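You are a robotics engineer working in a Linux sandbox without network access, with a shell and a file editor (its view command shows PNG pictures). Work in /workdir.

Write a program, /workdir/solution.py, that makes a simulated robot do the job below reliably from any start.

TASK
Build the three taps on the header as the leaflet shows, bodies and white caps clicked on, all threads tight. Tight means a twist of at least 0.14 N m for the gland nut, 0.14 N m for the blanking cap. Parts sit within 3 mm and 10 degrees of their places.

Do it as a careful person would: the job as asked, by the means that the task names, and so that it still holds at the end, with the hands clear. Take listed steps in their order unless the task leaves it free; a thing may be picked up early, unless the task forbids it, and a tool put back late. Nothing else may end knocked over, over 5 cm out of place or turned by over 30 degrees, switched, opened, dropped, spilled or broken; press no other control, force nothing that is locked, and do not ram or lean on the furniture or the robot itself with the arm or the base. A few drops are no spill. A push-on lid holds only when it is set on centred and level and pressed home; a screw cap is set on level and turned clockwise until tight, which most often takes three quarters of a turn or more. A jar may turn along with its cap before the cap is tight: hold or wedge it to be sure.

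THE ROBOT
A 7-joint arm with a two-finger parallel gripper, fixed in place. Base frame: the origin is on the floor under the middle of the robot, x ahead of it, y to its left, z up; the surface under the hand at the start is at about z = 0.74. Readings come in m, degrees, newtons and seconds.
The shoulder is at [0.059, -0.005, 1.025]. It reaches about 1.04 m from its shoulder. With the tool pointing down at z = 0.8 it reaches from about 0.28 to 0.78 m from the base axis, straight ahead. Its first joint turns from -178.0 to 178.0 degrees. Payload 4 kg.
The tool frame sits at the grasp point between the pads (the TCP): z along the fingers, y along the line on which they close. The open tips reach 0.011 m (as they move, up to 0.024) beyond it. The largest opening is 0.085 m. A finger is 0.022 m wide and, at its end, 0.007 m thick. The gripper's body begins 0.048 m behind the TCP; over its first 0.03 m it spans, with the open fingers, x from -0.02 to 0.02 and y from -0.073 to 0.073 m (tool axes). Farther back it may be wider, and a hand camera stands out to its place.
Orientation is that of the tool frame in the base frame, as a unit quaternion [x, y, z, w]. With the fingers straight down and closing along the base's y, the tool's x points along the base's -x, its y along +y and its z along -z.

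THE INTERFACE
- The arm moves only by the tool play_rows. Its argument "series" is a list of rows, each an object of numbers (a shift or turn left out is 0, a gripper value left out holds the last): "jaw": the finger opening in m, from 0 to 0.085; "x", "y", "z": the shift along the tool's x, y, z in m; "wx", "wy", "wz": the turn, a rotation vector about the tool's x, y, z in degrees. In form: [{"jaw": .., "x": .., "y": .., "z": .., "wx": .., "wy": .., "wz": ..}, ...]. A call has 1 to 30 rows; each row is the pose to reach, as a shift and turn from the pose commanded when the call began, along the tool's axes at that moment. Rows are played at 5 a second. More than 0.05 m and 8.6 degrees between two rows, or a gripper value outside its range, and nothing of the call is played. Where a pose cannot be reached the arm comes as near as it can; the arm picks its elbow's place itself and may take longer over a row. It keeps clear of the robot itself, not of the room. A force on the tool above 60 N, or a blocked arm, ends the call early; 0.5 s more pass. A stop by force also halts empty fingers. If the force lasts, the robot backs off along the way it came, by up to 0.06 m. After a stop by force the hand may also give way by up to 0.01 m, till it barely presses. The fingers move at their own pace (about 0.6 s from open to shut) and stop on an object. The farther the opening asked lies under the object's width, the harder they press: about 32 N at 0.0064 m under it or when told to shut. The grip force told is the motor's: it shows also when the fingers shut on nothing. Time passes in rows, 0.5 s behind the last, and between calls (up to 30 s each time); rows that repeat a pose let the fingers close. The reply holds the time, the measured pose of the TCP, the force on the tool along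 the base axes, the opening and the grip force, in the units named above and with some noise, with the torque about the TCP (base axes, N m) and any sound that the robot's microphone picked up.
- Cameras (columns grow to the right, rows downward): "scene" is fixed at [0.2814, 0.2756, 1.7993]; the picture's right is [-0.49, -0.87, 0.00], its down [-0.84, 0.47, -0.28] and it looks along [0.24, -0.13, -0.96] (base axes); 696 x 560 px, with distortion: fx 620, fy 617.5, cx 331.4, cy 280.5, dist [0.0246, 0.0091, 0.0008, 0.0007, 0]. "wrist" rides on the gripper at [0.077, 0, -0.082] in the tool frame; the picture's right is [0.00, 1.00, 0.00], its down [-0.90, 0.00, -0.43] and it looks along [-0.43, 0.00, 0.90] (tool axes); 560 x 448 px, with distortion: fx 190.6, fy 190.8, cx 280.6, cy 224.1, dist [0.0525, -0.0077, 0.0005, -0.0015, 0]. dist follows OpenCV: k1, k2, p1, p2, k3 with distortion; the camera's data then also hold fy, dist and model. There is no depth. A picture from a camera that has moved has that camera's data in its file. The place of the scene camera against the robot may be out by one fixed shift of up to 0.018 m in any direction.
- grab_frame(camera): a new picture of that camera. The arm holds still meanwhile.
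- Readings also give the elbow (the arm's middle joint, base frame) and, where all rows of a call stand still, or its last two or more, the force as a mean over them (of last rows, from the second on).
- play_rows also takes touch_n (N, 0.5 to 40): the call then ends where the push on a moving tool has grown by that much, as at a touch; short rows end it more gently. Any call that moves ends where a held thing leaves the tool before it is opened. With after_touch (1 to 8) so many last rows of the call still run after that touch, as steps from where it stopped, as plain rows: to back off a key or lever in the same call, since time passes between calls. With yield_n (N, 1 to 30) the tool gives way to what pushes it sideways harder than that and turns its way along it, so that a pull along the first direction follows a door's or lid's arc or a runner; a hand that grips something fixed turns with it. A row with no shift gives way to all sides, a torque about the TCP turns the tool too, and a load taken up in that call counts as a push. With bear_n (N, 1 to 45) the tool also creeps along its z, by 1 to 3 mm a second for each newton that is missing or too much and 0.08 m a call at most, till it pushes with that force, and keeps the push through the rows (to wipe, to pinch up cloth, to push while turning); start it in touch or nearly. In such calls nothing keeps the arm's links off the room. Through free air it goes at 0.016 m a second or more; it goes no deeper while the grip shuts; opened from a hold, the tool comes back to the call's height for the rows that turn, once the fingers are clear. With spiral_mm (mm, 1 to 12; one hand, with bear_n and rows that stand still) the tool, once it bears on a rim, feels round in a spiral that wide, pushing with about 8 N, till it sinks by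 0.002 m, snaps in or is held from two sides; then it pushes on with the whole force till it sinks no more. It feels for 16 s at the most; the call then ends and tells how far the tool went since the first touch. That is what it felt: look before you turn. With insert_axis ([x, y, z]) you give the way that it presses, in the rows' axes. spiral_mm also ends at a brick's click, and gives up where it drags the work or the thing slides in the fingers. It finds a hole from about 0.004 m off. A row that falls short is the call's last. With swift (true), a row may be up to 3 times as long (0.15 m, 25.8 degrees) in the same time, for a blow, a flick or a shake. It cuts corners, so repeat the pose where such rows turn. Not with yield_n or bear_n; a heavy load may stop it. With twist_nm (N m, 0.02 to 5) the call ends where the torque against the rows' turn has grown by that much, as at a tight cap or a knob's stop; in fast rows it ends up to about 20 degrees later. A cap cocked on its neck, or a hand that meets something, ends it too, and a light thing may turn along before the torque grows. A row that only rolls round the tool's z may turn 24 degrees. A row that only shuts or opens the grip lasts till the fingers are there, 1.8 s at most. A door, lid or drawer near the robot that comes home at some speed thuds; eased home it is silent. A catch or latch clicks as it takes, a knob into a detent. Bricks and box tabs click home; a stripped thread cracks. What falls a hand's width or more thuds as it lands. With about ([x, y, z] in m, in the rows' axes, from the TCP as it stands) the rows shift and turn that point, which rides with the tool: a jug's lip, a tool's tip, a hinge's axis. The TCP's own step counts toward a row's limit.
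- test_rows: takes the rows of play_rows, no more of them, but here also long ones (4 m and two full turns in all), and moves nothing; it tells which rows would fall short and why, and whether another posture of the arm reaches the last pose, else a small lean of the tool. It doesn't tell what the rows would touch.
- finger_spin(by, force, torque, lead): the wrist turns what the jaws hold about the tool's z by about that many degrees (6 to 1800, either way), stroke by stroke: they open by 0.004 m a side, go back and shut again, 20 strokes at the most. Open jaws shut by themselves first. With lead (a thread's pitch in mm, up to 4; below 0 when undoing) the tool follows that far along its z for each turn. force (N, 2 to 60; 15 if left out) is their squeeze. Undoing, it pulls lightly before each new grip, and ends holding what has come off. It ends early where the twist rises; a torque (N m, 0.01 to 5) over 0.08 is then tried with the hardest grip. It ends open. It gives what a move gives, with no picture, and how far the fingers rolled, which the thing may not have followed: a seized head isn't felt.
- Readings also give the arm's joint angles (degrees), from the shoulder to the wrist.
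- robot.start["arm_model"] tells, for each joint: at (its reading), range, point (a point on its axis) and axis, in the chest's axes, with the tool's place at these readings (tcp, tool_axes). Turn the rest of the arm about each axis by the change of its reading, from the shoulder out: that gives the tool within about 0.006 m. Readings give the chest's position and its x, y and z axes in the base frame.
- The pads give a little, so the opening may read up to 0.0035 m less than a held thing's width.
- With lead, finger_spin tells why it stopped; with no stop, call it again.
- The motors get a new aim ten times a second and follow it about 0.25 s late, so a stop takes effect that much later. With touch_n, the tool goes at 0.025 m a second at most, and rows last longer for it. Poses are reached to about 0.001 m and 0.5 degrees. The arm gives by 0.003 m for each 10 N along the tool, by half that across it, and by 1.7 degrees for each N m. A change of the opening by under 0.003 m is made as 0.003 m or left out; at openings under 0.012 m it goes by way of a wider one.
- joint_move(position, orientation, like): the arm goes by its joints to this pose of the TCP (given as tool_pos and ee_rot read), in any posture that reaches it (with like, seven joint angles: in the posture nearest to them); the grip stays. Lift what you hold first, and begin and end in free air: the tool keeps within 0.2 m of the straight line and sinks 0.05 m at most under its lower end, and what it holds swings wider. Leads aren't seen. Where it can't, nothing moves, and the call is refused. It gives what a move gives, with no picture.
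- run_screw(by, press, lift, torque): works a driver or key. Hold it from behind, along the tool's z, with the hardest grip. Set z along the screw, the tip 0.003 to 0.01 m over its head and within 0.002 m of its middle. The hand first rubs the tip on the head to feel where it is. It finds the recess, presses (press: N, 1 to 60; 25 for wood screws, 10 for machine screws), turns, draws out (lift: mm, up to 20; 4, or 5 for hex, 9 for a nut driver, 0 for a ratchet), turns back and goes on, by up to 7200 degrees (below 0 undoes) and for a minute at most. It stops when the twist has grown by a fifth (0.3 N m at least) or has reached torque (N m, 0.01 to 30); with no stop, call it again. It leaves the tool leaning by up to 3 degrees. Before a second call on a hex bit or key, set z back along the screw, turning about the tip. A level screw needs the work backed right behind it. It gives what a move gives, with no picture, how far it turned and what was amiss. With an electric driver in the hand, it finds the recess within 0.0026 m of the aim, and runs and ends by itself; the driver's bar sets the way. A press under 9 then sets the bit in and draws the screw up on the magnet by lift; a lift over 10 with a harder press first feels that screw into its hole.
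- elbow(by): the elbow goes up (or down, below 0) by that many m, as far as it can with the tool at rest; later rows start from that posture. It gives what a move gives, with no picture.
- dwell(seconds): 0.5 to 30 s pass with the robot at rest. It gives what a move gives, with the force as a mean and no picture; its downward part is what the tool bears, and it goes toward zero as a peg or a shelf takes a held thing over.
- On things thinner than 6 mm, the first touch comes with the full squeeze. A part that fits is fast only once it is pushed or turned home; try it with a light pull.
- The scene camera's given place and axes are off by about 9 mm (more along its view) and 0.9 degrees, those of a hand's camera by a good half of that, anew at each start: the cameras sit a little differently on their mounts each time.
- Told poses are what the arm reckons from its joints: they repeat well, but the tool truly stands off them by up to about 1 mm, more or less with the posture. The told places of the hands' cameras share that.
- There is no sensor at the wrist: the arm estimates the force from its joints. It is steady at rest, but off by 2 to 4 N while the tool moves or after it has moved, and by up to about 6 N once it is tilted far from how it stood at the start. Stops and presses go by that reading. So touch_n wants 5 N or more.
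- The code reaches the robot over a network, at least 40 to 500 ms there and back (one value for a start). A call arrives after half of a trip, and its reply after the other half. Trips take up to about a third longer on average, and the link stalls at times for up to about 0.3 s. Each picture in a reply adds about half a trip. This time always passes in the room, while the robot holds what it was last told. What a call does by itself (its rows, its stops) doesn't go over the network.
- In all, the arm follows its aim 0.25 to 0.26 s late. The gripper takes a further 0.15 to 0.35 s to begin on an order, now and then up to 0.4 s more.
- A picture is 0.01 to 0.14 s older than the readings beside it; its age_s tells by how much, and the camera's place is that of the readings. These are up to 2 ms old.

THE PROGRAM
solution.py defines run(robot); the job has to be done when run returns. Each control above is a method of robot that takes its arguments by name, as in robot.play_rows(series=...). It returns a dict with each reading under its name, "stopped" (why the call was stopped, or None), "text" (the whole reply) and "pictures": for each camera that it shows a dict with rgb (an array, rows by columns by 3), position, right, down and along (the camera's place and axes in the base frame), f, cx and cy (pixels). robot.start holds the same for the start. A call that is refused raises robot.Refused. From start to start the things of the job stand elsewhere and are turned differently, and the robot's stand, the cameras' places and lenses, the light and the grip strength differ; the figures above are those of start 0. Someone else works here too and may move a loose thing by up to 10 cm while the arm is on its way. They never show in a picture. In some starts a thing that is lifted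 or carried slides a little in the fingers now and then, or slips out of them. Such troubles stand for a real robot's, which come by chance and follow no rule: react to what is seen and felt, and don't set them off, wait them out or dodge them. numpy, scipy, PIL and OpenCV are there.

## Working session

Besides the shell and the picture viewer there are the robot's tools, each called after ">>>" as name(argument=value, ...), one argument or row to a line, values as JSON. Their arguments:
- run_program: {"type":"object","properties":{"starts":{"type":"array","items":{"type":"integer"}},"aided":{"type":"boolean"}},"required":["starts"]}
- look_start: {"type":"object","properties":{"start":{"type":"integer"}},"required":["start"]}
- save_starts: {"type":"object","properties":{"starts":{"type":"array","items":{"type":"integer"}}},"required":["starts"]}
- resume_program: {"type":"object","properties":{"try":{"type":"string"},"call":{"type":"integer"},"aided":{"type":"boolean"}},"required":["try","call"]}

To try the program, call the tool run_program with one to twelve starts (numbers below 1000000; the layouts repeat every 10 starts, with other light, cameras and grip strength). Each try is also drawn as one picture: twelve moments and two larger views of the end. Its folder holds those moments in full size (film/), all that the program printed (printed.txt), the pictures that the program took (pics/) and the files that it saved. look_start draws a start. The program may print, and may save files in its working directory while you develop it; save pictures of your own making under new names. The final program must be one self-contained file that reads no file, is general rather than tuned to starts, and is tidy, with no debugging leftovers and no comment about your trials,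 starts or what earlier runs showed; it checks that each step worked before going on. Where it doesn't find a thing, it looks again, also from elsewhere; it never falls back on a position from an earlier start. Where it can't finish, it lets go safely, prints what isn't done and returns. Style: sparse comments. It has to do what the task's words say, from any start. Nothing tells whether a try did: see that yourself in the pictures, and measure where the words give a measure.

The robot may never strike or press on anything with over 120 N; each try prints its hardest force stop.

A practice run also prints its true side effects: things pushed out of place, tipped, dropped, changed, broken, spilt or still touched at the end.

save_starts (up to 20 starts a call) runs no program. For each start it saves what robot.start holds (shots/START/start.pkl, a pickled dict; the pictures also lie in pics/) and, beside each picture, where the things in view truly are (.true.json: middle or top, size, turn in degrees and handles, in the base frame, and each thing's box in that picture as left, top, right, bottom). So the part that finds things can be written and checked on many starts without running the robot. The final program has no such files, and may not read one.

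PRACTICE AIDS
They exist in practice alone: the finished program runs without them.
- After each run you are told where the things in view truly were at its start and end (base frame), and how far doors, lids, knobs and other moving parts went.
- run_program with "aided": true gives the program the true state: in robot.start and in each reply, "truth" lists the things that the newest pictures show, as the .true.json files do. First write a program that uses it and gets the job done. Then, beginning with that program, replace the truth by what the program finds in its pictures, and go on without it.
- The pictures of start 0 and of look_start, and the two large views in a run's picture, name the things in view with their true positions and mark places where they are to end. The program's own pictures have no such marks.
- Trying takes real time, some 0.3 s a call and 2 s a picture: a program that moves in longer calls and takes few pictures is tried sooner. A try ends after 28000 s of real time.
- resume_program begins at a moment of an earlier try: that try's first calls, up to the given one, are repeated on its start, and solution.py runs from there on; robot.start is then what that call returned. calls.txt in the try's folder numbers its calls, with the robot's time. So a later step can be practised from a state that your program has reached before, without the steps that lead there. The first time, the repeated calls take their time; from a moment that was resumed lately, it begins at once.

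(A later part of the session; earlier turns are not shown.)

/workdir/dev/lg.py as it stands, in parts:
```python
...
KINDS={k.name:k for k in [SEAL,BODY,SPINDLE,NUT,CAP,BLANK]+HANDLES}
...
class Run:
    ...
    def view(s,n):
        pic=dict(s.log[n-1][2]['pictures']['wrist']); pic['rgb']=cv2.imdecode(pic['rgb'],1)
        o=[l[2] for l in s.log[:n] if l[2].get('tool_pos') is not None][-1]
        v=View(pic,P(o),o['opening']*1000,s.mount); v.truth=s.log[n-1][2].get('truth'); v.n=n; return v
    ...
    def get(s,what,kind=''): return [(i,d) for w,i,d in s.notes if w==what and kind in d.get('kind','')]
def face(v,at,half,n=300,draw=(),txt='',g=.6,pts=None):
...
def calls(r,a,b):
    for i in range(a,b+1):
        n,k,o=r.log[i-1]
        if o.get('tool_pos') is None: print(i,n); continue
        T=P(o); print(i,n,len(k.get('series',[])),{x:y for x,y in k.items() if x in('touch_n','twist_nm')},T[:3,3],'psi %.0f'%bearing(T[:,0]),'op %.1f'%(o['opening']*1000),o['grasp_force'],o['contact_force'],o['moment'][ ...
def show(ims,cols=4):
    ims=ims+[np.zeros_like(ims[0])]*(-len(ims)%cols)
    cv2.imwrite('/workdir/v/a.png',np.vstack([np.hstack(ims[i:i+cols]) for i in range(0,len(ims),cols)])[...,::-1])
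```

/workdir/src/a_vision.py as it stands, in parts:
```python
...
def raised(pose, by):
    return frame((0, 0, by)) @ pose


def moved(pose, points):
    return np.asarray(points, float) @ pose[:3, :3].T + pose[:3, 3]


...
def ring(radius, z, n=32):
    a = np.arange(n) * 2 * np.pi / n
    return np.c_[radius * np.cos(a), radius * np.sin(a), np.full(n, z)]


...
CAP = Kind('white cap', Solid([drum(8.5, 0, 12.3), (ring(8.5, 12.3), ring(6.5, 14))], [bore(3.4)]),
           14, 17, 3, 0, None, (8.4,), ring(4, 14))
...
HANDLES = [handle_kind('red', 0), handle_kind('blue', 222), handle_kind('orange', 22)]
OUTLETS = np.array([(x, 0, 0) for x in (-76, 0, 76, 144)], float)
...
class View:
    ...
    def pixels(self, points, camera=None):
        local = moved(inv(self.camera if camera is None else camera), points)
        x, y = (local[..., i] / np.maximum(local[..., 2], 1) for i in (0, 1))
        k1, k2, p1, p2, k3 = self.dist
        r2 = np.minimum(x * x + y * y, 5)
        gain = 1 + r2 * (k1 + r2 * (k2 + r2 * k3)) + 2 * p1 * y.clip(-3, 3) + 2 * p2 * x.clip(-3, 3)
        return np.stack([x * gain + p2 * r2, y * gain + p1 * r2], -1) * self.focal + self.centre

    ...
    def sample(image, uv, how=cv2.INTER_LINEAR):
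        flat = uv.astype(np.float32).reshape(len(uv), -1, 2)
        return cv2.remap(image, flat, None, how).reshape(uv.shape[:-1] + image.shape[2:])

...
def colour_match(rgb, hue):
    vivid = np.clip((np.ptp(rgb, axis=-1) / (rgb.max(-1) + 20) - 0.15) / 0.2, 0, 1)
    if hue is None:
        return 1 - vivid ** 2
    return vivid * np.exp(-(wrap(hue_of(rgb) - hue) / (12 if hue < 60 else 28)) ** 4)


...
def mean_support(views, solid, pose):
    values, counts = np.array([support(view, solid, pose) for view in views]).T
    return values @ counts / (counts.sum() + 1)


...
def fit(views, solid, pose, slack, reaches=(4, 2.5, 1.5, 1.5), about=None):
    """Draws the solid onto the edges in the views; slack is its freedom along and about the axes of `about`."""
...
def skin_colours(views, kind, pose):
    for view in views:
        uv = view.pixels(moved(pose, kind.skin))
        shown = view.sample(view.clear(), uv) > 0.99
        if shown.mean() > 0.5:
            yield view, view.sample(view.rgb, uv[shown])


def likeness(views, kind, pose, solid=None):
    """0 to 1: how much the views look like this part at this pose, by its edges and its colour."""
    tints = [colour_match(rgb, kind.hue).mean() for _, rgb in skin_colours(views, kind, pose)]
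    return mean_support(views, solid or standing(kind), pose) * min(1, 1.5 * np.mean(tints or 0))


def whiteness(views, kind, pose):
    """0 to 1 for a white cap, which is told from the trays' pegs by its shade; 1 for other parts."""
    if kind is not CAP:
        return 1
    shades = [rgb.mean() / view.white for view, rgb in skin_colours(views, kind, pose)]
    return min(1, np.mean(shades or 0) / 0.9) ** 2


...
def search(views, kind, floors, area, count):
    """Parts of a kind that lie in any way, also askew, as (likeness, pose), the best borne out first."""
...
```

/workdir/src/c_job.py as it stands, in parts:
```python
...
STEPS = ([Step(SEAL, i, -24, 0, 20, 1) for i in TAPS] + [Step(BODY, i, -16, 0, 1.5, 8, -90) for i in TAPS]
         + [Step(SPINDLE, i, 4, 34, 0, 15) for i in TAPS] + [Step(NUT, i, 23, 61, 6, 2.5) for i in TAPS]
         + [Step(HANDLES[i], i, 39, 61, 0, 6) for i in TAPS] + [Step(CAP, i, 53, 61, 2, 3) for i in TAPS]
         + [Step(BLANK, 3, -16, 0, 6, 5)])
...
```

```bash
cd /workdir/dev; cat lg.py; cat ed.py; for d in ../runs/031_*; do echo $d $(grep -v '^$' $d/printed.txt | sed -n '/step =.*white cap on the HOT/,/step =.*blanking/p' | grep inspect | awk '{print $3 "/" $5}'); done
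```

```text
import sys,time,glob,pickle; sys.path.insert(0,'/workdir/src')
from c_job import *
from vw import grid,bright
np.set_printoptions(precision=1,suppress=True,linewidth=200)
def six(T): return np.r_[T[:3, 3], Rotation.from_matrix(T[:3, :3]).as_rotvec(degrees=True)]
KINDS={k.name:k for k in [SEAL,BODY,SPINDLE,NUT,CAP,BLANK]+HANDLES}
def P(o):
    T=frame(1000*np.array(o['tool_pos'])); T[:3,:3]=Rotation.from_quat(o['ee_rot']).as_matrix(); return T
class Run:
    def __init__(s,n,st='*'):
        s.dir=glob.glob(f'/workdir/runs/{int(n):03d}_start{st}')[0]
        s.log,s.notes=pickle.load(open(glob.glob(s.dir+'/**/log.pkl',recursive=True)[0],'rb'))
        c=[d for w,i,d in s.notes if w=='calibrated']
        s.mount=c[0]['mount'] if c else frame((77, 0, -82), pitch=-25.475) @ frame(yaw=90); s.header=c[0]['header'] if c else None
        s.pics=[i+1 for i,l in enumerate(s.log) if l[0]=='grab_frame']
    def view(s,n):
        pic=dict(s.log[n-1][2]['pictures']['wrist']); pic['rgb']=cv2.imdecode(pic['rgb'],1)
        o=[l[2] for l in s.log[:n] if l[2].get('tool_pos') is not None][-1]
        v=View(pic,P(o),o['opening']*1000,s.mount); v.truth=s.log[n-1][2].get('truth'); v.n=n; return v
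    def last(s,n,k): return [s.view(i) for i in [i for i in s.pics if i<=n][-k:]]
    def get(s,what,kind=''): return [(i,d) for w,i,d in s.notes if w==what and kind in d.get('kind','')]
def face(v,at,half,n=300,draw=(),txt='',g=.6,pts=None):
    at=np.array(at,float); c=v.camera[:3,3]; d=unit(at-c); r=unit(-v.camera[:3,0]+d*(v.camera[:3,0]@d)); dn=np.cross(d,r)
    q=(np.arange(n)-(n-1)/2)/n*2*half
    uv=v.pixels(at+q[None,:,None]*r+q[:,None,None]*dn); im=bright(np.clip(v.sample(v.rgb,uv,cv2.INTER_CUBIC),0,999),g).copy()
    def dots(X,col):
        X=X-c; X=X*(((at-c)@d)/(X@d))[:,None]+c-at
        for u in np.c_[X@r,X@dn]/(2*half)*n+(n-1)/2: cv2.circle(im,tuple(int(a) for a in np.clip(u*16,-1e6,1e6)),6,col,-1,cv2.LINE_AA,4)
    for (so,po),col in zip(draw,[(255,0,255),(0,255,255),(255,255,0)]): dots(moved(po,v.outline(so,po)[0]),col)
    if pts is not None: dots(pts,(255,0,0))
    cv2.putText(im,f'{v.n} {txt}',(3,12),0,.42,(0,255,0)); return im
def calls(r,a,b):
    for i in range(a,b+1):
        n,k,o=r.log[i-1]
        if o.get('tool_pos') is None: print(i,n); continue
        T=P(o); print(i,n,len(k.get('series',[])),{x:y for x,y in k.items() if x in('touch_n','twist_nm')},T[:3,3],'psi %.0f'%bearing(T[:,0]),'op %.1f'%(o['opening']*1000),o['grasp_force'],o['contact_force'],o['moment'][2],(o.get('stopped') or '')[:40])
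def show(ims,cols=4):
    ims=ims+[np.zeros_like(ims[0])]*(-len(ims)%cols)
    cv2.imwrite('/workdir/v/a.png',np.vstack([np.hstack(ims[i:i+cols]) for i in range(0,len(ims),cols)])[...,::-1])
class Ed:
    def __init__(s,f): s.f='/workdir/src/'+f; s.s=open(s.f).read()
    def rep(s,a,b):
        assert s.s.count(a)==1,(s.s.count(a),a)
        s.s=s.s.replace(a,b); open(s.f,'w').write(s.s)
    def between(s,a,z,b):
        assert s.s.count(a)==1,(s.s.count(a),a)
        i=s.s.index(a); j=s.s.index(z,i) if z else len(s.s)
        s.s=s.s[:i]+b+s.s[j:]; open(s.f,'w').write(s.s)
../runs/031_start50 0.59/1.3 0.54/-0.3 0.59/1.4 0.57/0.3 0.59/2.3 0.55/0.2
../runs/031_start51 0.38/2.4 0.45/0.5 0.35/2.0 0.39/0.1 0.65/1.4 0.60/0.4
../runs/031_start52 0.72/1.7 0.57/2.3 0.57/0.8 0.54/2.3
../runs/031_start53 0.56/0.8 0.57/0.5 0.61/1.4 0.57/1.0 0.57/2.4
../runs/031_start54 0.30/1.7
../runs/031_start55 0.72/1.7 0.74/0.6 0.66/1.7 0.61/0.6 0.61/1.3 0.57/0.5
../runs/031_start56 0.61/2.0 0.58/0.2 0.60/1.7 0.55/1.1 0.64/1.6 0.62/1.2
../runs/031_start57 0.60/1.7 0.57/0.4 0.64/2.0 0.58/0.8 0.62/2.2 0.61/1.4
../runs/031_start58 0.29/2.3
../runs/031_start59 0.74/2.1 0.73/1.3 0.59/2.4 0.47/0.8 0.62/2.0 0.54/1.0
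../runs/031_start60 0.63/1.9 0.63/1.1 0.57/1.6 0.59/0.8 0.05/10.0
../runs/031_start61 0.39/2.1 0.36/1.0 0.40/2.3 0.36/1.2 0.45/1.5 0.47/0.2
```

```bash
cd /workdir/dev; cat > g1.py <<'E'
from lg import *
ims=[]
for st,n in ((54,551),(58,554),(61,None),(51,None),(55,None),(60,-1)):
    r=Run(31,st)
    L=r.get('inspect','white')
    i,d=L[0] if n!=-1 else L[-1]
    v=r.view(i)
    tint=[colour_match(rgb,None).mean() for _,rgb in skin_colours([v],CAP,d['pose'])]
    print(st,i,mean_support([v],CAP.solid,d['pose']),tint,whiteness([v],CAP,d['pose']),[rgb.mean(0) for _,rgb in skin_colours([v],CAP,d['pose'])])
    ims.append(face(v,moved(d['pose'],CAP.middle),30,300))
    ims.append(face(v,moved(d['pose'],CAP.middle),30,300,[(CAP.solid,d['pose'])]))
show(ims,4)
r=Run(31,58); calls(r,648,670)
E
python g1.py
```

```text
54 551 0.2990205106521396 [np.float32(0.9999332)] 0.2007969 [array([53. , 55.2, 59.8], dtype=float32)]
58 554 0.2909417030668975 [np.float32(0.99999857)] 0.21361668 [array([58.7, 61.9, 67.1], dtype=float32)]
61 507 0.38881011318228026 [np.float32(1.0)] 0.2275074 [array([69. , 69.9, 70.6], dtype=float32)]
51 492 0.3812691456627267 [np.float32(1.0)] 0.2180057 [array([59. , 60.2, 61.8], dtype=float32)]
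55 590 0.7170716992823075 [np.float32(1.0)] 0.5649777 [array([146.2, 142.2, 137. ], dtype=float32)]
60 980 0.20858014632323804 [np.float32(0.16120732)] 0.50959224 [array([142. ,  85.6,  57.2], dtype=float32)]
648 play_rows 22 {} [309.3 149.8 850.1] psi 90 op 0.0 33.3 [2.3, 0.9, 0.4] -0.11 
649 grab_frame
650 play_rows 11 {} [486.7  67.2 849.7] psi 60 op 0.0 32.7 [0.3, 0.4, 0.4] -0.25 
651 grab_frame
652 play_rows 9 {} [547.9   2.5 850.5] psi 45 op 0.0 33.2 [2.2, -1.4, 1.8] -0.41 
653 grab_frame
654 play_rows 11 {} [390.4 121.9 850.1] psi 60 op 0.0 32.5 [-0.4, -1.1, 1.6] -0.14 
655 grab_frame
656 play_rows 14 {} [662.7 121.2 850.1] psi 120 op 0.0 33.8 [0.0, 0.1, 1.3] -0.18 
657 grab_frame
658 play_rows 27 {} [403.1  82.9 849.9] psi -30 op 0.0 32.7 [0.8, -1.1, 0.3] -0.36 
659 grab_frame
660 play_rows 17 {} [746.  327.6 849.7] psi 0 op 0.0 33.4 [0.9, -0.7, 2.1] -0.39 
661 grab_frame
662 play_rows 11 {} [696.2 272.9 849.5] psi -30 op 0.0 32.8 [2.1, 1.3, 1.9] -0.34 
663 grab_frame
664 play_rows 21 {} [692.5 277.4 849.6] psi 75 op 0.0 32.7 [1.1, -0.1, 0.4] -0.33 
665 grab_frame
666 play_rows 13 {} [810.6 195.4 850. ] psi 30 op 0.0 32.7 [1.6, -1.8, 2.1] -0.42 
667 grab_frame
668 play_rows 8 {} [719.3 414.3 851. ] psi 15 op 0.0 33.0 [0.5, -1.3, 1.5] -0.4 
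669 grab_frame
670 play_rows 17 {} [341.6 210.1 835.5] psi 15 op 0.0 33.3 [1.5, 0.3, 2.2] -0.23 
```

View /workdir/v/a.png

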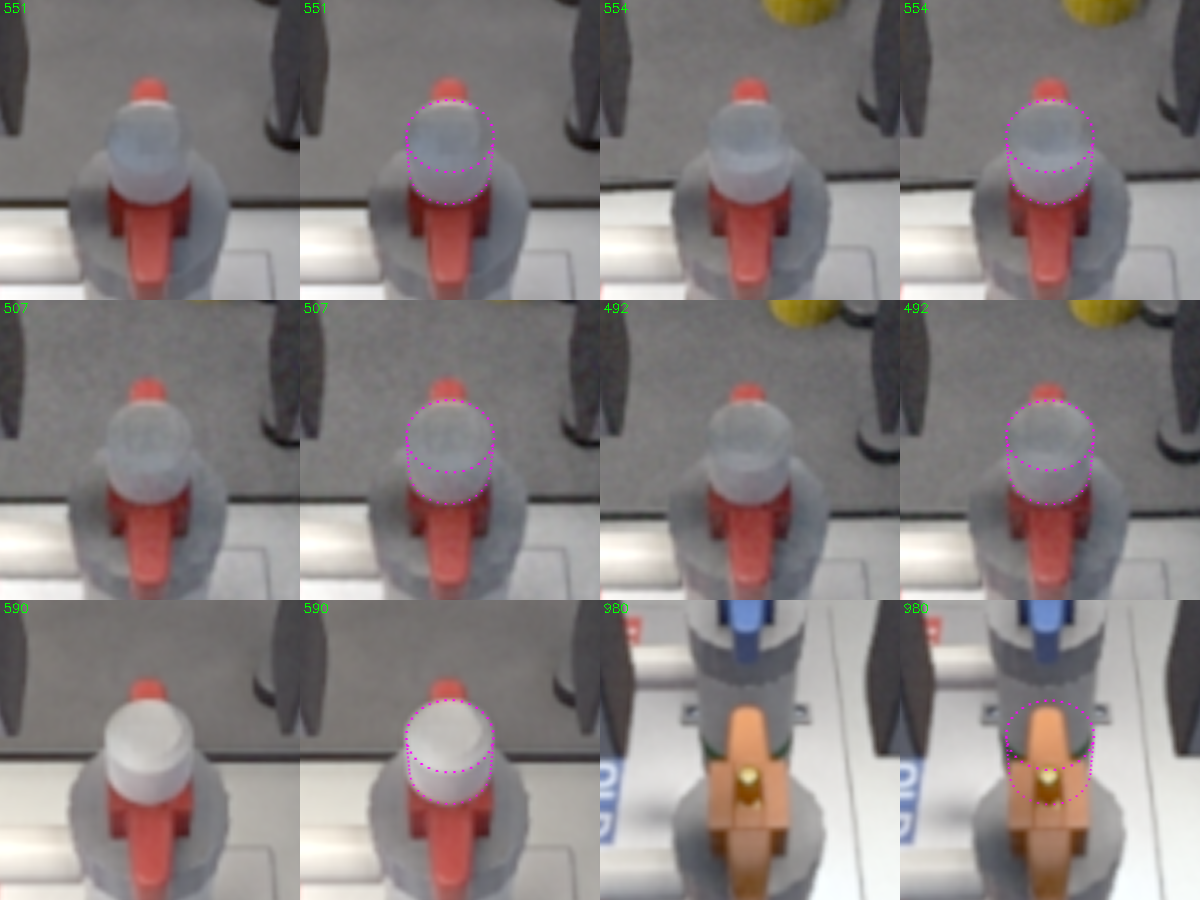

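```bash
cd /workdir/dev; cat > g2.py <<'E'
from lg import *
r=Run(31,60)
for a,b in ((146,151),(237,242),(341,346),(660,668),(932,939),(1030,1036)):
    calls(r,a,b); print()
for n in (149,937):
    print(r.log[n-1][2]['text'])
E
python g2.py; ./st 031 60 'white cap on the RINSE' 60 220
```

```text
146 play_rows 3 {} [611.7 328.9 821.7] psi 135 op 37.1 0.2 [-0.1, 0.7, 0.4] 0.1 
147 play_rows 6 {'touch_n': 6} [611.9 329.3 806. ] psi 135 op 37.1 0.1 [-0.7, 0.3, 1.1] 0.04 
148 play_rows 2 {} [612.  329.1 807. ] psi 135 op 26.6 17.3 [-0.2, 0.8, 3.4] -0.02 
149 play_rows 7 {} [611.  329.3 826. ] psi 135 op 20.5 0.2 [-0.7, 1.1, 0.5] -0.03 stopped in row 6: the held thing left th
150 play_rows 2 {} [611.  329.6 825.9] psi 135 op 37.1 0.0 [-0.6, 1.2, 0.4] -0.03 
151 play_rows 7 {} [611.  329.5 857.7] psi 135 op 37.1 0.0 [-0.9, 2.5, -1.0] -0.1 

237 play_rows 15 {'touch_n': 6} [616.1 337.2 808. ] psi 57 op 36.7 0.0 [-0.4, 2.5, -0.7] 0.09 
238 play_rows 2 {} [616.9 337.1 808.4] psi 57 op 25.6 16.7 [0.3, 2.0, -0.9] 0.11 
239 play_rows 7 {} [616.5 337.1 828.7] psi 57 op 25.6 17.2 [0.0, 2.5, -1.7] -0.09 
240 play_rows 15 {} [609.7 335.9 924.2] psi 56 op 20.2 0.0 [-1.4, 1.2, -0.3] 0.07 stopped in row 5: the held thing left th
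241 play_rows 2 {} [609.5 336.1 924.1] psi 56 op 37.1 0.0 [-1.5, 1.2, 0.1] -0.03 
242 play_rows 7 {} [610.1 336.  956.1] psi 56 op 37.1 0.0 [-0.9, 1.5, -0.6] -0.01 

341 play_rows 9 {'touch_n': 6} [519.5 -79.4 802.2] psi 0 op 15.5 0.0 [-0.4, 1.0, 0.0] 0.07 
342 play_rows 2 {} [519.5 -79.6 802.4] psi 0 op 5.8 26.9 [0.0, 0.8, 0.1] 0.09 
343 play_rows 7 {} [519.4 -79.4 822.5] psi 0 op 5.8 27.1 [0.7, 0.8, -2.4] -0.02 
344 play_rows 16 {} [518.7 -77.  914.9] psi 0 op 0.0 23.3 [1.7, 0.3, -0.1] -0.06 stopped in row 5: the held thing left th
345 play_rows 2 {} [518.8 -77.1 915.3] psi 0 op 15.8 0.2 [1.7, 0.2, 0.0] -0.1 
346 play_rows 7 {} [518.3 -76.7 947. ] psi 0 op 15.8 0.0 [1.2, 1.4, -0.2] -0.1 

660 grab_frame
661 play_rows 3 {} [794.1  10.1 784.4] psi -30 op 44.6 0.1 [0.3, 2.1, -0.4] -0.24 
662 play_rows 6 {'touch_n': 6} [794.5   9.9 767.3] psi -30 op 44.6 0.1 [0.7, 2.1, -0.6] -0.05 
663 play_rows 2 {} [794.4   9.9 767.1] psi -30 op 35.3 17.1 [0.9, 1.9, -0.5] -0.05 
664 play_rows 7 {} [794.2  10.  787.2] psi -30 op 35.3 17.0 [0.7, 2.5, -0.2] -0.1 
665 play_rows 19 {} [498.3 163.  914.6] psi -11 op 35.3 17.5 [0.3, 1.3, -0.7] -0.01 
666 grab_frame
667 play_rows 5 {} [498.  163.1 934.6] psi -11 op 35.3 16.7 [0.1, 0.3, -1.6] -0.17 
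668 play_rows 6 {} [389.8 163.1 959.7] psi -0 op 35.3 17.1 [0.1, 1.9, 0.7] -0.22 

932 grab_frame
933 play_rows 3 {} [718.1 -35.5 781.8] psi -0 op 27.4 0.1 [1.3, 1.2, -0.2] -0.08 
934 play_rows 5 {'touch_n': 6} [718.5 -36.  767.7] psi 0 op 27.4 0.0 [0.9, 0.7, 1.1] 0.05 
935 play_rows 2 {} [718.7 -37.3 768. ] psi -0 op 19.1 24.9 [0.6, -0.4, 2.0] -0.15 
936 play_rows 7 {} [718.  -35.6 785.6] psi 0 op 19.4 25.3 [0.8, 1.3, -5.3] -0.02 
937 play_rows 16 {} [575.5 147.  915.3] psi -11 op 10.4 0.0 [1.3, 0.8, -0.1] -0.14 
938 grab_frame
939 play_rows 2 {} [575.5 147.  915.3] psi -11 op 27.4 0.1 [1.3, 0.7, -0.4] -0.14 

1030 grab_frame
1031 play_rows 11 {} [407.4  -1.9 839.8] psi 95 op 27.4 0.1 [2.8, 1.9, -0.1] 0.56 
1032 play_rows 27 {'touch_n': 6} [407.6  -2.5 764.7] psi 95 op 26.6 0.1 [3.3, 1.0, 0.7] 0.58 stopped in row 27: the force on the tool
1033 play_rows 2 {} [407.7  -2.6 764.6] psi 95 op 16.6 18.7 [3.4, 1.0, -0.6] 0.57 
1034 play_rows 7 {} [407.5  -2.6 784.1] psi 95 op 16.6 18.4 [2.1, 0.7, -1.5] 0.22 
1035 play_rows 22 {} [391.9  -3.  955.2] psi 9 op 10.4 0.0 [1.4, 0.0, -1.9] 0.04 stopped in row 19: the held thing left t
1036 play_rows 2 {} [392.1  -2.8 955.2] psi 9 op 27.7 0.1 [1.3, 0.1, -1.9] -0.01 

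clock: 287.2
tool_pos: [0.611, 0.3293, 0.826]
ee_rot: [0.383, 0.924, 0.0, -0.001]
contact_force: [-0.7, 1.1, 0.5]
moment: [-0.11, -0.01, -0.03]
opening: 0.0205
grasp_force: 0.2
joint angles: [23.3, 58.3, -18.9, 55.2, 17.1, 68.9, 95.2]
elbow: [0.39, 0.136, 1.247]
joints allow a turn about the tool's z of: [300.0, -90.0]
chest position: [-0.0001, 0.0001, 1.0248]
chest axes: [[1.0, 0.0, 0.0], [0.0, 1.0, 0.0], [0.0, 0.0, 1.0]]
stopped in row 6: the held thing left the tool; the commanded pose is now the measured one
clock: 2213.2
tool_pos: [0.5755, 0.147, 0.9153]
ee_rot: [0.995, -0.1, 0.003, -0.001]
contact_force: [1.3, 0.8, -0.1]
mean force: [1.27, 0.68, -0.74]
moment: [-0.04, 0.26, -0.14]
opening: 0.0104
grasp_force: 0.0
joint angles: [-16.5, 57.3, -73.4, 77.6, 54.5, 82.9, -65.6]
elbow: [0.3941, -0.1089, 1.2571]
joints allow a turn about the tool's z of: [190.0, -250.0]
chest position: [-0.0001, 0.0001, 1.0248]
chest axes: [[1.0, 0.0, 0.0], [0.0, 1.0, 0.0], [0.0, 0.0, 1.0]]
heard: thud
  step =========== white cap on the RINSE outlet t=2179 #926
  sight #928 0.77[717.8 -36.  739.6] 0.77[717.8 -36.  739.6] 0.77[717.8 -36.  739.6] 0.38[698.6 -36.4 739.6]
  plan cost 5.4 psi -0 lean 0 w 17 crowd 5.6
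  pick #932 0.64 [717.9 -35.8 739.6   0.   -0.    0. ] TRUE[718. -36. 747.] y170.0 t0
  gripped t=2207 #935 p=[718.7 -37.3 768. ] psi=-0 F=[ 0.7 -0.1  1.9] Mz=-0.15 op=19.1 gf=24.9 
    # 937 ['heard: thud']
  hold score=-0.10
white cap on the RINSE outlet: it has slid in the fingers
  trouble t=2213 #938 p=[575.5 147.  915.3] psi=-11 F=[ 1.3  0.7 -0.7] Mz=-0.14 op=10.4 gf=0.0 heard: thud
  header #946 [500.2 162.8 809.6   0.   -0.  -11.3] d [-0.2  0.1  0.1] 0.59
  stock #958 bla0.78(694,411) whi0.33(649,39)
  suspects #958 1 0.33 [648.6  38.6 750.6] t0 | 0.37 [584.8  83.3 756.7] t94
  examined #968   
  examined #978   TRUE[649.  38. 748.] y160.0 t86
  inspect #980 0.05 gap 10.0 turn -0.0 tilt 0 
white cap on the RINSE outlet: it is not on the outlet
  header #988 [500.1 162.9 809.6   0.   -0.  -11.4] d [-0.1  0.  -0.1] 0.56
  stock #1000 bla0.80(694,412) whi0.36(649,39)
  suspects #1000 1 0.36 [649.   38.6 750.6] t0
  examined #1010  0.38 [648.4  38.5 745.8] t15 TRUE[649.  38. 748.] y160.0 t86
  plan cost 1.4 psi -103 lean -3 w 17 crowd 0.2
  gripped t=2378 #1013 p=[644.6  36.7 767.4] psi=-103 F=[ 1.7  0.9 -1. ] Mz=-0.08 op=16.9 gf=16.9 
  set down t=2394 #1018 p=[399.4  19.1 767.9] psi=-70 F=[0.2 2.1 0. ] Mz=0.04 op=16.9 gf=16.4  room=80.00
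  examined #1030  0.40 [399.6  12.6 747.5] t93 TRUE[399.  14. 748.] y-169.0 t86
  plan cost 6.0 psi 95 lean 57 w 17.0 crowd 0.0
  gripped t=2429 #1033 p=[407.7  -2.6 764.6] psi=95 F=[ 3.5  1.2 -0.2] Mz=0.57 op=16.6 gf=18.7 
    # 1035 STOP stopped in row 19: the held thing left the tool; the commanded pose is now the measured one
    # 1035 ['heard: thud']
white cap on the RINSE outlet: stopped in row 19: the held thing left the tool; the commanded pose is now the measured one
  trouble t=2436 #1035 p=[391.9  -3.  955.2] psi=9 F=[ 1.4  0.  -1.9] Mz=0.04 op=10.4 gf=0.0 heard: thudheard: thud
  header #1043 [500.  162.7 809.6   0.   -0.  -11.4] d [ 0.  -0.2  0.1] 0.59
  stock #1055 bla0.79(694,412)
  stock #1067 bla0.79(694,411)
  suspects #1067 1 
white cap on the RINSE outlet: no white cap is to be seen
  trouble t=2486 #1067 p=[450.4 429.6 965.4] psi=0 F=[ 1.3  0.8 -0.9] Mz=0.04 op=0.0 gf=23.3 heard: thudheard: thud
  header #1074 [500.2 162.8 809.6   0.   -0.  -11.3] d [0.1 0.1 0. ] 0.58
  stock #1086 bla0.80(694,412)
  stock #1098 bla0.78(694,411)
  suspects #1098 1 
white cap on the RINSE outlet: no white cap is to be seen
  trouble t=2553 #1098 p=[449.  429.5 963.9] psi=0 F=[ 0.9  0.5 -0.4] Mz=0.01 op=0.0 gf=23.1 heard: thudheard: thud
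  header #1105 [499.9 162.9 809.6   0.   -0.  -11.3] d [-0.3  0.   0. ] 0.59
  stock #1117 bla0.79(694,411)
  stock #1129 bla0.77(693,411)
  suspects #1129 1 0.32 [826.3 -47.7 753.1] t62 | 0.35 [822.3 410.1 759.6] t62
  examined #1139   
  examined #1149   
white cap on the RINSE outlet: no white cap is to be seen
  trouble t=2667 #1149 p=[817.2  86.6 850.5] psi=-30 F=[ 1.6  0.9 -0.9] Mz=0.09 op=0.0 gf=23.5 heard: thudheard: thud
  header #1157 [500.4 162.8 809.6   0.   -0.  -11.4] d [ 0.6  0.  -0.1] 0.59
  stock #1169 bla0.78(694,411)
  stock #1181 bla0.80(694,411)
  suspects #1181 1 0.30 [821.  -49.1 763.1] t64 | 0.31 [ 824.8 -270.2  756.9] t62
  examined #1191   
  examined #1201   
white cap on the RINSE outlet: no white cap is to be seen
  trouble t=2770 #1201 p=[736.5  55.8 850.4] psi=-105 F=[ 0.2  0.5 -2. ] Mz=-0.09 op=0.0 gf=23.4 heard: thudheard: thud
  header #1209 [499.9 162.6 809.6   0.   -0.  -11.4] d [-0.4 -0.3 -0. ] 0.59
  stock #1221 bla0.79(694,411)
```

```bash
cd /workdir/dev; ls ../runs | cut -c1-3 | uniq -c | tr '\n' ' '; python - <<'E'
import glob,re,collections,numpy as np
S=collections.defaultdict(list)
for f in glob.glob('/workdir/runs/019_*/printed.txt')+glob.glob('/workdir/runs/031_*/printed.txt')+glob.glob('/workdir/runs/018_*/printed.txt'):
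    k=None
    for l in open(f):
        w=l.split()
        if not w: continue
        if w[0]=='step': k=w[2]
        if w[0]=='inspect': S['inspect',k].append(float(w[2]))
        if w[0]=='hold': S['hold',k].append(float(w[1][6:]))
        if w[0]=='pick': S['pick',k].append(float(w[2]))
        if w[0]=='sight': S['sight',k].append(max(map(float,re.findall(r'(-?\d\.\d\d)\[',l))))
for k in sorted(S): print(k,len(S[k]),sorted(S[k])[:9],np.median(S[k]))
E
```

```text
      1 002       1 003       1 004       1 005       1 006       1 007       1 008       1 009       1 010       1 011      10 012       1 013       6 014      10 015       1 016       1 017       1 018      12 019       4 020       1 021       1 022       1 023       1 024       1 025       1 026       1 027       1 028       1 029       1 030      12 031 ('hold', 'blanking') 9 [0.52, 0.55, 0.58, 0.58, 0.58, 0.59, 0.62, 0.63, 0.64] 0.58
('hold', 'blue') 12 [0.4, 0.44, 0.46, 0.47, 0.47, 0.48, 0.52, 0.53, 0.56] 0.5
('hold', 'body') 34 [0.38, 0.46, 0.47, 0.47, 0.48, 0.49, 0.49, 0.5, 0.5] 0.53
('hold', 'gland') 37 [-0.01, 0.4, 0.41, 0.42, 0.42, 0.45, 0.45, 0.45, 0.45] 0.51
('hold', 'orange') 12 [0.48, 0.49, 0.49, 0.5, 0.51, 0.53, 0.54, 0.55, 0.56] 0.535
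('hold', 'red') 12 [0.47, 0.49, 0.49, 0.5, 0.51, 0.55, 0.55, 0.55, 0.57] 0.55
('hold', 'seal') 37 [0.44, 0.44, 0.44, 0.46, 0.48, 0.48, 0.48, 0.5, 0.51] 0.55
('hold', 'spindle') 35 [0.41, 0.43, 0.44, 0.44, 0.45, 0.45, 0.45, 0.46, 0.47] 0.53
('hold', 'white') 44 [-0.1, 0.07, 0.13, 0.15, 0.15, 0.19, 0.19, 0.19, 0.2] 0.345
('inspect', 'blanking') 95 [0.27, 0.28, 0.28, 0.28, 0.29, 0.29, 0.3, 0.3, 0.31] 0.38
('inspect', 'blue') 23 [0.47, 0.48, 0.49, 0.51, 0.51, 0.52, 0.53, 0.54, 0.54] 0.55
('inspect', 'body') 169 [0.14, 0.2, 0.47, 0.48, 0.49, 0.5, 0.5, 0.5, 0.51] 0.61
('inspect', 'gland') 138 [0.47, 0.48, 0.48, 0.48, 0.49, 0.49, 0.5, 0.5, 0.5] 0.58
('inspect', 'orange') 23 [0.51, 0.52, 0.54, 0.56, 0.57, 0.58, 0.58, 0.58, 0.59] 0.6
('inspect', 'red') 23 [0.48, 0.51, 0.52, 0.52, 0.55, 0.55, 0.56, 0.57, 0.57] 0.59
('inspect', 'seal') 89 [0.0, 0.27, 0.31, 0.32, 0.33, 0.33, 0.34, 0.34, 0.35] 0.45
('inspect', 'spindle') 72 [0.0, 0.0, 0.19, 0.19, 0.2, 0.2, 0.2, 0.21, 0.21] 0.28
('inspect', 'white') 122 [0.05, 0.06, 0.29, 0.3, 0.35, 0.36, 0.36, 0.38, 0.39] 0.57
('pick', 'blanking') 19 [0.52, 0.54, 0.61, 0.61, 0.61, 0.62, 0.66, 0.66, 0.66] 0.68
('pick', 'blue') 26 [0.0, 0.0, -0.0, 0.5, 0.53, 0.53, 0.54, 0.55, 0.56] 0.585
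('pick', 'body') 78 [0.0, 0.05, 0.17, 0.46, 0.46, 0.47, 0.47, 0.47, 0.48] 0.58
('pick', 'gland') 72 [-0.02, 0.03, 0.48, 0.49, 0.51, 0.53, 0.56, 0.57, 0.57] 0.64
('pick', 'orange') 24 [-0.0, 0.46, 0.53, 0.56, 0.58, 0.59, 0.59, 0.6, 0.6] 0.61
('pick', 'red') 23 [0.51, 0.51, 0.52, 0.54, 0.55, 0.56, 0.56, 0.57, 0.59] 0.61
('pick', 'seal') 79 [0.0, -0.0, 0.19, 0.31, 0.34, 0.42, 0.49, 0.51, 0.51] 0.68
('pick', 'spindle') 74 [0.27, 0.28, 0.3, 0.31, 0.31, 0.34, 0.34, 0.35, 0.35] 0.45
('pick', 'white') 82 [0.04, 0.04, 0.43, 0.45, 0.45, 0.45, 0.46, 0.46, 0.47] 0.605
('sight', 'blanking') 19 [0.76, 0.77, 0.77, 0.77, 0.78, 0.78, 0.78, 0.79, 0.79] 0.8
('sight', 'blue') 26 [0.57, 0.59, 0.6, 0.61, 0.67, 0.67, 0.68, 0.68, 0.69] 0.715
('sight', 'body') 83 [-0.0, -0.0, -0.0, 0.02, 0.06, 0.31, 0.47, 0.53, 0.55] 0.78
('sight', 'gland') 72 [0.47, 0.54, 0.55, 0.55, 0.57, 0.57, 0.57, 0.57, 0.58] 0.81
('sight', 'orange') 24 [0.7, 0.7, 0.7, 0.71, 0.71, 0.71, 0.72, 0.72, 0.72] 0.73
('sight', 'red') 23 [0.56, 0.6, 0.6, 0.62, 0.62, 0.62, 0.62, 0.63, 0.64] 0.66
('sight', 'seal') 79 [0.46, 0.47, 0.54, 0.71, 0.73, 0.74, 0.76, 0.77, 0.77] 0.81
('sight', 'spindle') 77 [0.15, 0.16, 0.18, 0.2, 0.28, 0.29, 0.31, 0.32, 0.34] 0.43
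('sight', 'white') 84 [0.33, 0.34, 0.34, 0.35, 0.35, 0.37, 0.38, 0.43, 0.46] 0.78
```

```bash
cd /workdir/dev; grep -B2 -A3 'TRUE\[718. -36' ../runs/031_start50/printed.txt ../runs/019_start[34]0/printed.txt | cut -c1-220; cat > g3.py <<'E'
from lg import *
r=Run(31,60)
ims=[]
i,d=[(i,d) for i,d in r.get('plan','white') if i==928][0]
for n in (928,932):
    v=r.view(n)
    ims.append(face(v,(718,-36,747),60,400))
    ims.append(face(v,(718,-36,747),60,400,[(CAP.solid,d['pose'])],pts=d['obstacles']))
v=r.view(666); ims.append(face(v,moved(v.tool,(0,0,15)),50,400))
r=Run(31,53); n=[i for i in r.pics if i<497][-2]; v=r.view(n); ims.append(face(v,moved(v.tool,(0,0,15)),50,400))
show(ims,3)
E
python g3.py; ./st 031 53 'white cap on the COLD' 12;  ./st 031 56 'white cap on the RINSE' 14; ./st 031 60 'gland nut on the COLD' 10
```

```text
../runs/031_start50/printed.txt-  sight #527 0.73[716.8 -37.3 740.6] 0.73[716.8 -37.3 740.6] 0.73[716.8 -37.3 740.6] 0.37[723.7  -4.5 744.6]
../runs/031_start50/printed.txt-  plan cost 6.1 psi -90 lean 0 w 17 crowd 4.3
../runs/031_start50/printed.txt:  pick #531 0.47 [717.  -37.1 740.6  -0.   -0.   -0. ] TRUE[718. -36. 747.] y170.0 t0
../runs/031_start50/printed.txt-  gripped t=1160 #534 p=[717.2 -31.6 767.6] psi=-90 F=[0.2 0.7 0.9] Mz=0.15 op=16.8 gf=17.4 
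../runs/031_start50/printed.txt-  hold score=0.19
../runs/031_start50/printed.txt-  stands #537 psi -12 dH [-0.   0.3] 0.55 mid [574.4 146.8 894.1] TRUE[574. 148. 894.] y-112.0 t0
--
../runs/019_start40/printed.txt-  sight #536 0.46[718.  -36.2 739.6] 0.49[720.6 -37.  739.6] 0.41[697.8 -36.1 743.6]
../runs/019_start40/printed.txt-  plan cost 5.0 psi -90 lean -0 w 17 crowd 3.2
../runs/019_start40/printed.txt:  pick #540 0.52 [718.  -36.2 739.6  -0.   -0.    0. ] TRUE[718. -36. 747.] y170.0 t0
../runs/019_start40/printed.txt-  gripped t=1231 #543 p=[717.9 -29.8 767.1] psi=-90 F=[1.  1.4 1.4] Mz=0.11 op=16.8 gf=28.7 
../runs/019_start40/printed.txt-  stands #546 psi -12 dH [-0.1  0. ] 0.55 mid [575.8 147.4 893.3] TRUE[576. 148. 894.] y-112.0 t0
../runs/019_start40/printed.txt-  touch t=1244 #548 p=[569.3 148.9 891.6] psi=-11 F=[1.5 1.7 3.7] Mz=0.33 op=16.8 gf=28.1  short=-0.49 off [0.3 0.5]
  step =========== white cap on the COLD outlet t=1106 #480
  sight #482 0.90[ 580.1 -348.4  744.6] 0.90[ 580.1 -348.4  744.6] 0.90[ 580.1 -348.4  744.6] 0.17[ 547.6 -312.9  744.6]
  plan cost 0.0 psi -50 lean 0 w 17 crowd 0.0
  pick #486 0.72 [ 580.3 -348.2  744.6    0.     0.     0. ] TRUE[ 580. -348.  751.] y-110.0 t0
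  gripped t=1123 #489 p=[ 580.2 -348.3  771.8] psi=-50 F=[-1.9 -1.4  0.8] Mz=-0.06 op=16.8 gf=38.1 
  hold score=0.07
white cap on the COLD outlet: it has slid in the fingers
  trouble t=1130 #492 p=[611.2 -65.  914.4] psi=-25 F=[-0.  -0.6 -0.6] Mz=0.05 op=16.8 gf=37.3 
  set down t=1142 #497 p=[399.7 -64.9 766.4] psi=-20 F=[-1.3  0.2  2.3] Mz=-0.01 op=16.8 gf=37.9  room=80.00
  header #505 [611.  -64.7 810.6   0.   -0.  -19.8] d [-0.1  0.3  0. ] 0.59
  stock #517 bla0.77(601,266) whi0.75(750,-253) whi0.60(400,-64)
  suspects #517 1 0.60 [399.9 -64.  747.6] t0
  step =========== white cap on the RINSE outlet t=1282 #560
  sight #562 0.35[ 699.9 -141.5  739.6] 0.35[ 699.9 -141.5  739.6] 0.54[ 702.6 -144.   739.6] 0.50[ 671.2 -115.1  743.6]
  plan cost 0.0 psi -20 lean -0 w 17 crowd 0.0
  pick #566 0.66 [ 702.2 -144.8  743.6   -0.    -0.     0. ] TRUE[ 700. -144.  747.] y-148.0 t0
  gripped t=1299 #569 p=[ 702.1 -144.6  771.6] psi=-20 F=[-0.2 -0.9  0.9] Mz=0.12 op=16.9 gf=21.5 
  hold score=0.13
  stands #572 psi -10 dH [0.  0.3] 0.55 mid [704.   13.9 893.8] TRUE[701.  14. 891.] y-138.0 t0
  touch t=1312 #575 p=[703.7  13.9 902.2] psi=-10 F=[-0.5  0.1  0.3] Mz=-0.19 op=16.9 gf=21.6  short=9.61 off [0.5 0.1]
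white cap on the RINSE outlet: it does not go on
  trouble t=1312 #575 p=[703.7  13.9 902.2] psi=-10 F=[-0.5  0.1  0.3] Mz=-0.19 op=16.9 gf=21.6 
  set down t=1326 #581 p=[420.   -5.3 771.4] psi=10 F=[-1.3 -0.9 -0.8] Mz=0.09 op=16.9 gf=21.9  room=80.00
  header #589 [627.6  20.4 809.6   0.    0.   -4.9] d [ 0.   0.2 -0.1] 0.61
  stock #601 bla0.81(718,263) whi0.61(417,-5) whi0.33(861,-35)
  suspects #601 1 0.61 [416.9  -5.5 746.6] t0 | 0.33 [861.3 -34.6 750.6] t0
  step =========== gland nut on the COLD outlet t=1556 #654
  sight #656 0.62[796.2   8.5 739.6] 0.62[796.2   8.5 739.6] 0.62[796.2   8.5 739.6] 0.10[764.   25.1 739.6]
  plan cost 1.3 psi -30 lean 10 w 36 crowd 0.0
  pick #660 0.60 [796.5   8.7 739.6   0.   -0.   -0. ] TRUE[796.   9. 748.] y-120.0 t0
  gripped t=1572 #663 p=[794.4   9.9 767.1] psi=-30 F=[ 0.7  2.  -0.6] Mz=-0.05 op=35.3 gf=17.1 
  hold score=-0.01
gland nut on the COLD outlet: it has slid in the fingers
  trouble t=1579 #666 p=[498.3 163.  914.6] psi=-11 F=[-0.2  1.4 -1. ] Mz=-0.01 op=35.3 gf=17.5 
  set down t=1592 #671 p=[419.6  20.7 764.8] psi=60 F=[0.1 0.5 0.4] Mz=0.02 op=35.3 gf=16.5  room=80.00
  header #679 [500.1 162.8 809.6   0.   -0.  -11.3] d [-0.2  0.3 -0. ] 0.56
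```

View /workdir/v/a.png

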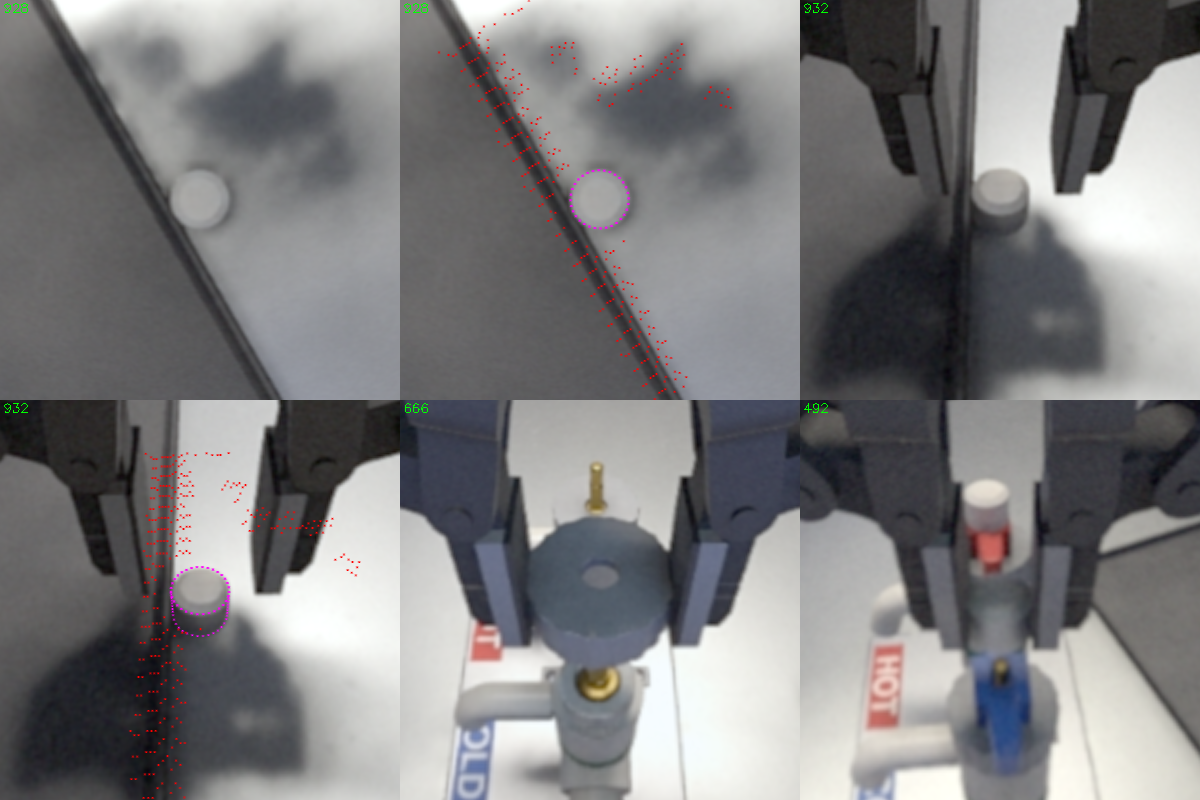

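```bash
cd /workdir/dev; cp -r ../src ../src_031; python - <<'E'
import glob,re,collections,numpy as np
S=collections.defaultdict(list)
for f in glob.glob('/workdir/runs/019_*/printed.txt')+glob.glob('/workdir/runs/03[01]_*/printed.txt')+glob.glob('/workdir/runs/02[89]_*/printed.txt'):
    k=None;w0=None;fallen=False
    for l in open(f):
        w=l.split()
        if not w: continue
        if w[0]=='examined': fallen=True
        if w[0]=='sight': fallen=False
        if w[0]=='plan': w0=float(w[w.index('w')+1])
        if w[0]=='gripped': S[fallen,round(w0)].append(round(float(re.search(r'op=(\S+)',l)[1])-w0,1))
for k in sorted(S): s=sorted(S[k]); print(k,len(s),s[:6],np.median(s),s[-6:])
E
cat > g4.py <<'E'
from lg import *
pres=[];ab=[]
HUB=np.array([(x,y,0) for x in(-7,-5,0,5,7) for y in(-6,-5,5,6)],float)
for run in (19,31):
  for dd in sorted(glob.glob(f'/workdir/runs/{run:03d}_*')):
    r=Run(run,dd.split('start')[1])
    for i,d in r.get('inspect'):
        k=KINDS[d['kind']]
        if k is not CAP and k not in HANDLES: continue
        v=r.view(i); H=d['header']; o=np.argmin(norm(moved(H,OUTLETS)[:,:2]-d['pose'][:2,3],axis=1))
        step=[s for s in STEPS if s.kind is CAP and s.outlet==o][0]; home=H@step.place
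        there=k is CAP or d['done']>=18
        sc=lambda p: likeness([v],CAP,p,CAP.solid)
        pose=max((raised(home,g) for g in np.arange(-1,10,.5)),key=sc)
        pose=fit([v],CAP.solid,pose,(.1,.1,2,.01,.01,.01),(1.5,1.5))
        hub=colour_match(v.sample(v.rgb,v.pixels(moved(home,ring(6,0)))),None).mean()
        (pres if there else ab).append((round(float(sc(pose)),2),round(float(hub),2),dd[-11:],i))
print(len(pres),sorted(pres)[:12]); print(len(ab),sorted(ab)[-12:])
print(sorted(pres,key=lambda a:a[1])[:12]); print(sorted(ab,key=lambda a:a[1])[-12:])
E
python g4.py
```

```text
(False, 6) 73 [-0.1, -0.1, -0.1, 0.0, 0.0, 0.0] 0.1 [0.3, 0.3, 0.3, 0.3, 2.5, 2.5]
(False, 11) 76 [-5.8, -2.2, -2.2, -1.9, -1.9, -1.8] -0.6 [-0.1, -0.1, -0.1, -0.1, -0.1, -0.1]
(False, 17) 146 [-0.6, -0.6, -0.6, -0.5, -0.5, -0.4] -0.15000000000000002 [0.5, 0.6, 0.6, 0.6, 0.7, 2.1]
(False, 27) 75 [-1.4, -1.1, -1.1, -1.1, -1.1, -1.0] -0.3 [-0.1, -0.1, -0.1, -0.1, -0.1, -0.1]
(False, 36) 89 [-0.8, -0.8, -0.7, -0.7, -0.5, -0.5] 0.3 [0.9, 0.9, 0.9, 0.9, 1.0, 1.0]
(False, 50) 3 [0.0, 0.1, 0.2] 0.1 [0.0, 0.1, 0.2]
(True, 14) 21 [0.0, 0.2, 0.2, 0.2, 0.2, 0.2] 0.2 [0.3, 0.3, 0.3, 0.3, 0.3, 0.3]
(True, 17) 3 [-0.4, -0.3, -0.1] -0.3 [-0.4, -0.3, -0.1]
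(True, 27) 2 [-1.5, -1.4] -1.45 [-1.5, -1.4]
(True, 35) 12 [-0.6, -0.6, -0.6, -0.6, -0.5, -0.5] -0.5 [-0.5, -0.5, -0.4, -0.2, 0.1, 0.5]
(True, 36) 14 [-6.7, -1.1, -0.5, -0.1, 0.1, 0.3] 0.3 [0.4, 0.4, 0.4, 0.5, 0.5, 0.5]
(True, 50) 2 [0.0, 0.0] 0.0 [0.0, 0.0]
(True, 57) 8 [-6.6, -0.2, -0.2, -0.2, 0.2, 0.3] 0.0 [-0.2, -0.2, 0.2, 0.3, 0.3, 0.3]
179 [(0.05, 0.0, '031_start60', 980), (0.06, 0.0, '019_start31', 595), (0.25, 1.0, '031_start52', 875), (0.29, 1.0, '031_start58', 554), (0.3, 1.0, '031_start54', 551), (0.31, 0.99, '031_start52', 871), (0.31, 1.0, '019_start44', 611), (0.34, 0.99, '031_start51', 661), (0.35, 0.98, '031_start51', 515), (0.36, 0.96, '031_start61', 536), (0.36, 1.0, '019_start45', 594), (0.36, 1.0, '031_start51', 663)]
69 [(0.05, 0.0, '031_start55', 568), (0.05, 0.07, '031_start60', 858), (0.05, 0.08, '031_start58', 514), (0.06, 0.0, '019_start45', 448), (0.06, 0.06, '031_start55', 550), (0.06, 0.11, '019_start46', 620), (0.07, 0.11, '031_start53', 435), (0.07, 0.11, '031_start56', 492), (0.08, 0.1, '031_start54', 511), (0.08, 0.13, '019_start44', 444), (0.09, 0.11, '031_start51', 452), (0.1, 0.1, '019_start45', 430)]
[(0.06, 0.0, '019_start31', 595), (0.05, 0.0, '031_start60', 980), (0.47, 0.87, '019_start40', 534), (0.52, 0.9, '019_start40', 528), (0.56, 0.91, '019_start40', 659), (0.54, 0.91, '031_start52', 805), (0.55, 0.92, '019_start40', 657), (0.63, 0.92, '031_start60', 903), (0.59, 0.92, '031_start60', 926), (0.5, 0.93, '019_start40', 510), (0.58, 0.93, '019_start42', 585), (0.56, 0.93, '031_start50', 637)]
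[(0.03, 0.11, '031_start52', 722), (0.07, 0.11, '031_start53', 435), (0.07, 0.11, '031_start56', 492), (0.03, 0.11, '031_start61', 467), (0.03, 0.12, '019_start47', 417), (0.08, 0.13, '019_start44', 444), (0.02, 0.13, '019_start48', 532), (0.04, 0.13, '019_start49', 488), (0.02, 0.15, '019_start42', 490), (0.02, 0.17, '019_start40', 439), (0.01, 0.24, '031_start57', 437), (0.03, 0.25, '019_start43', 541)]
```

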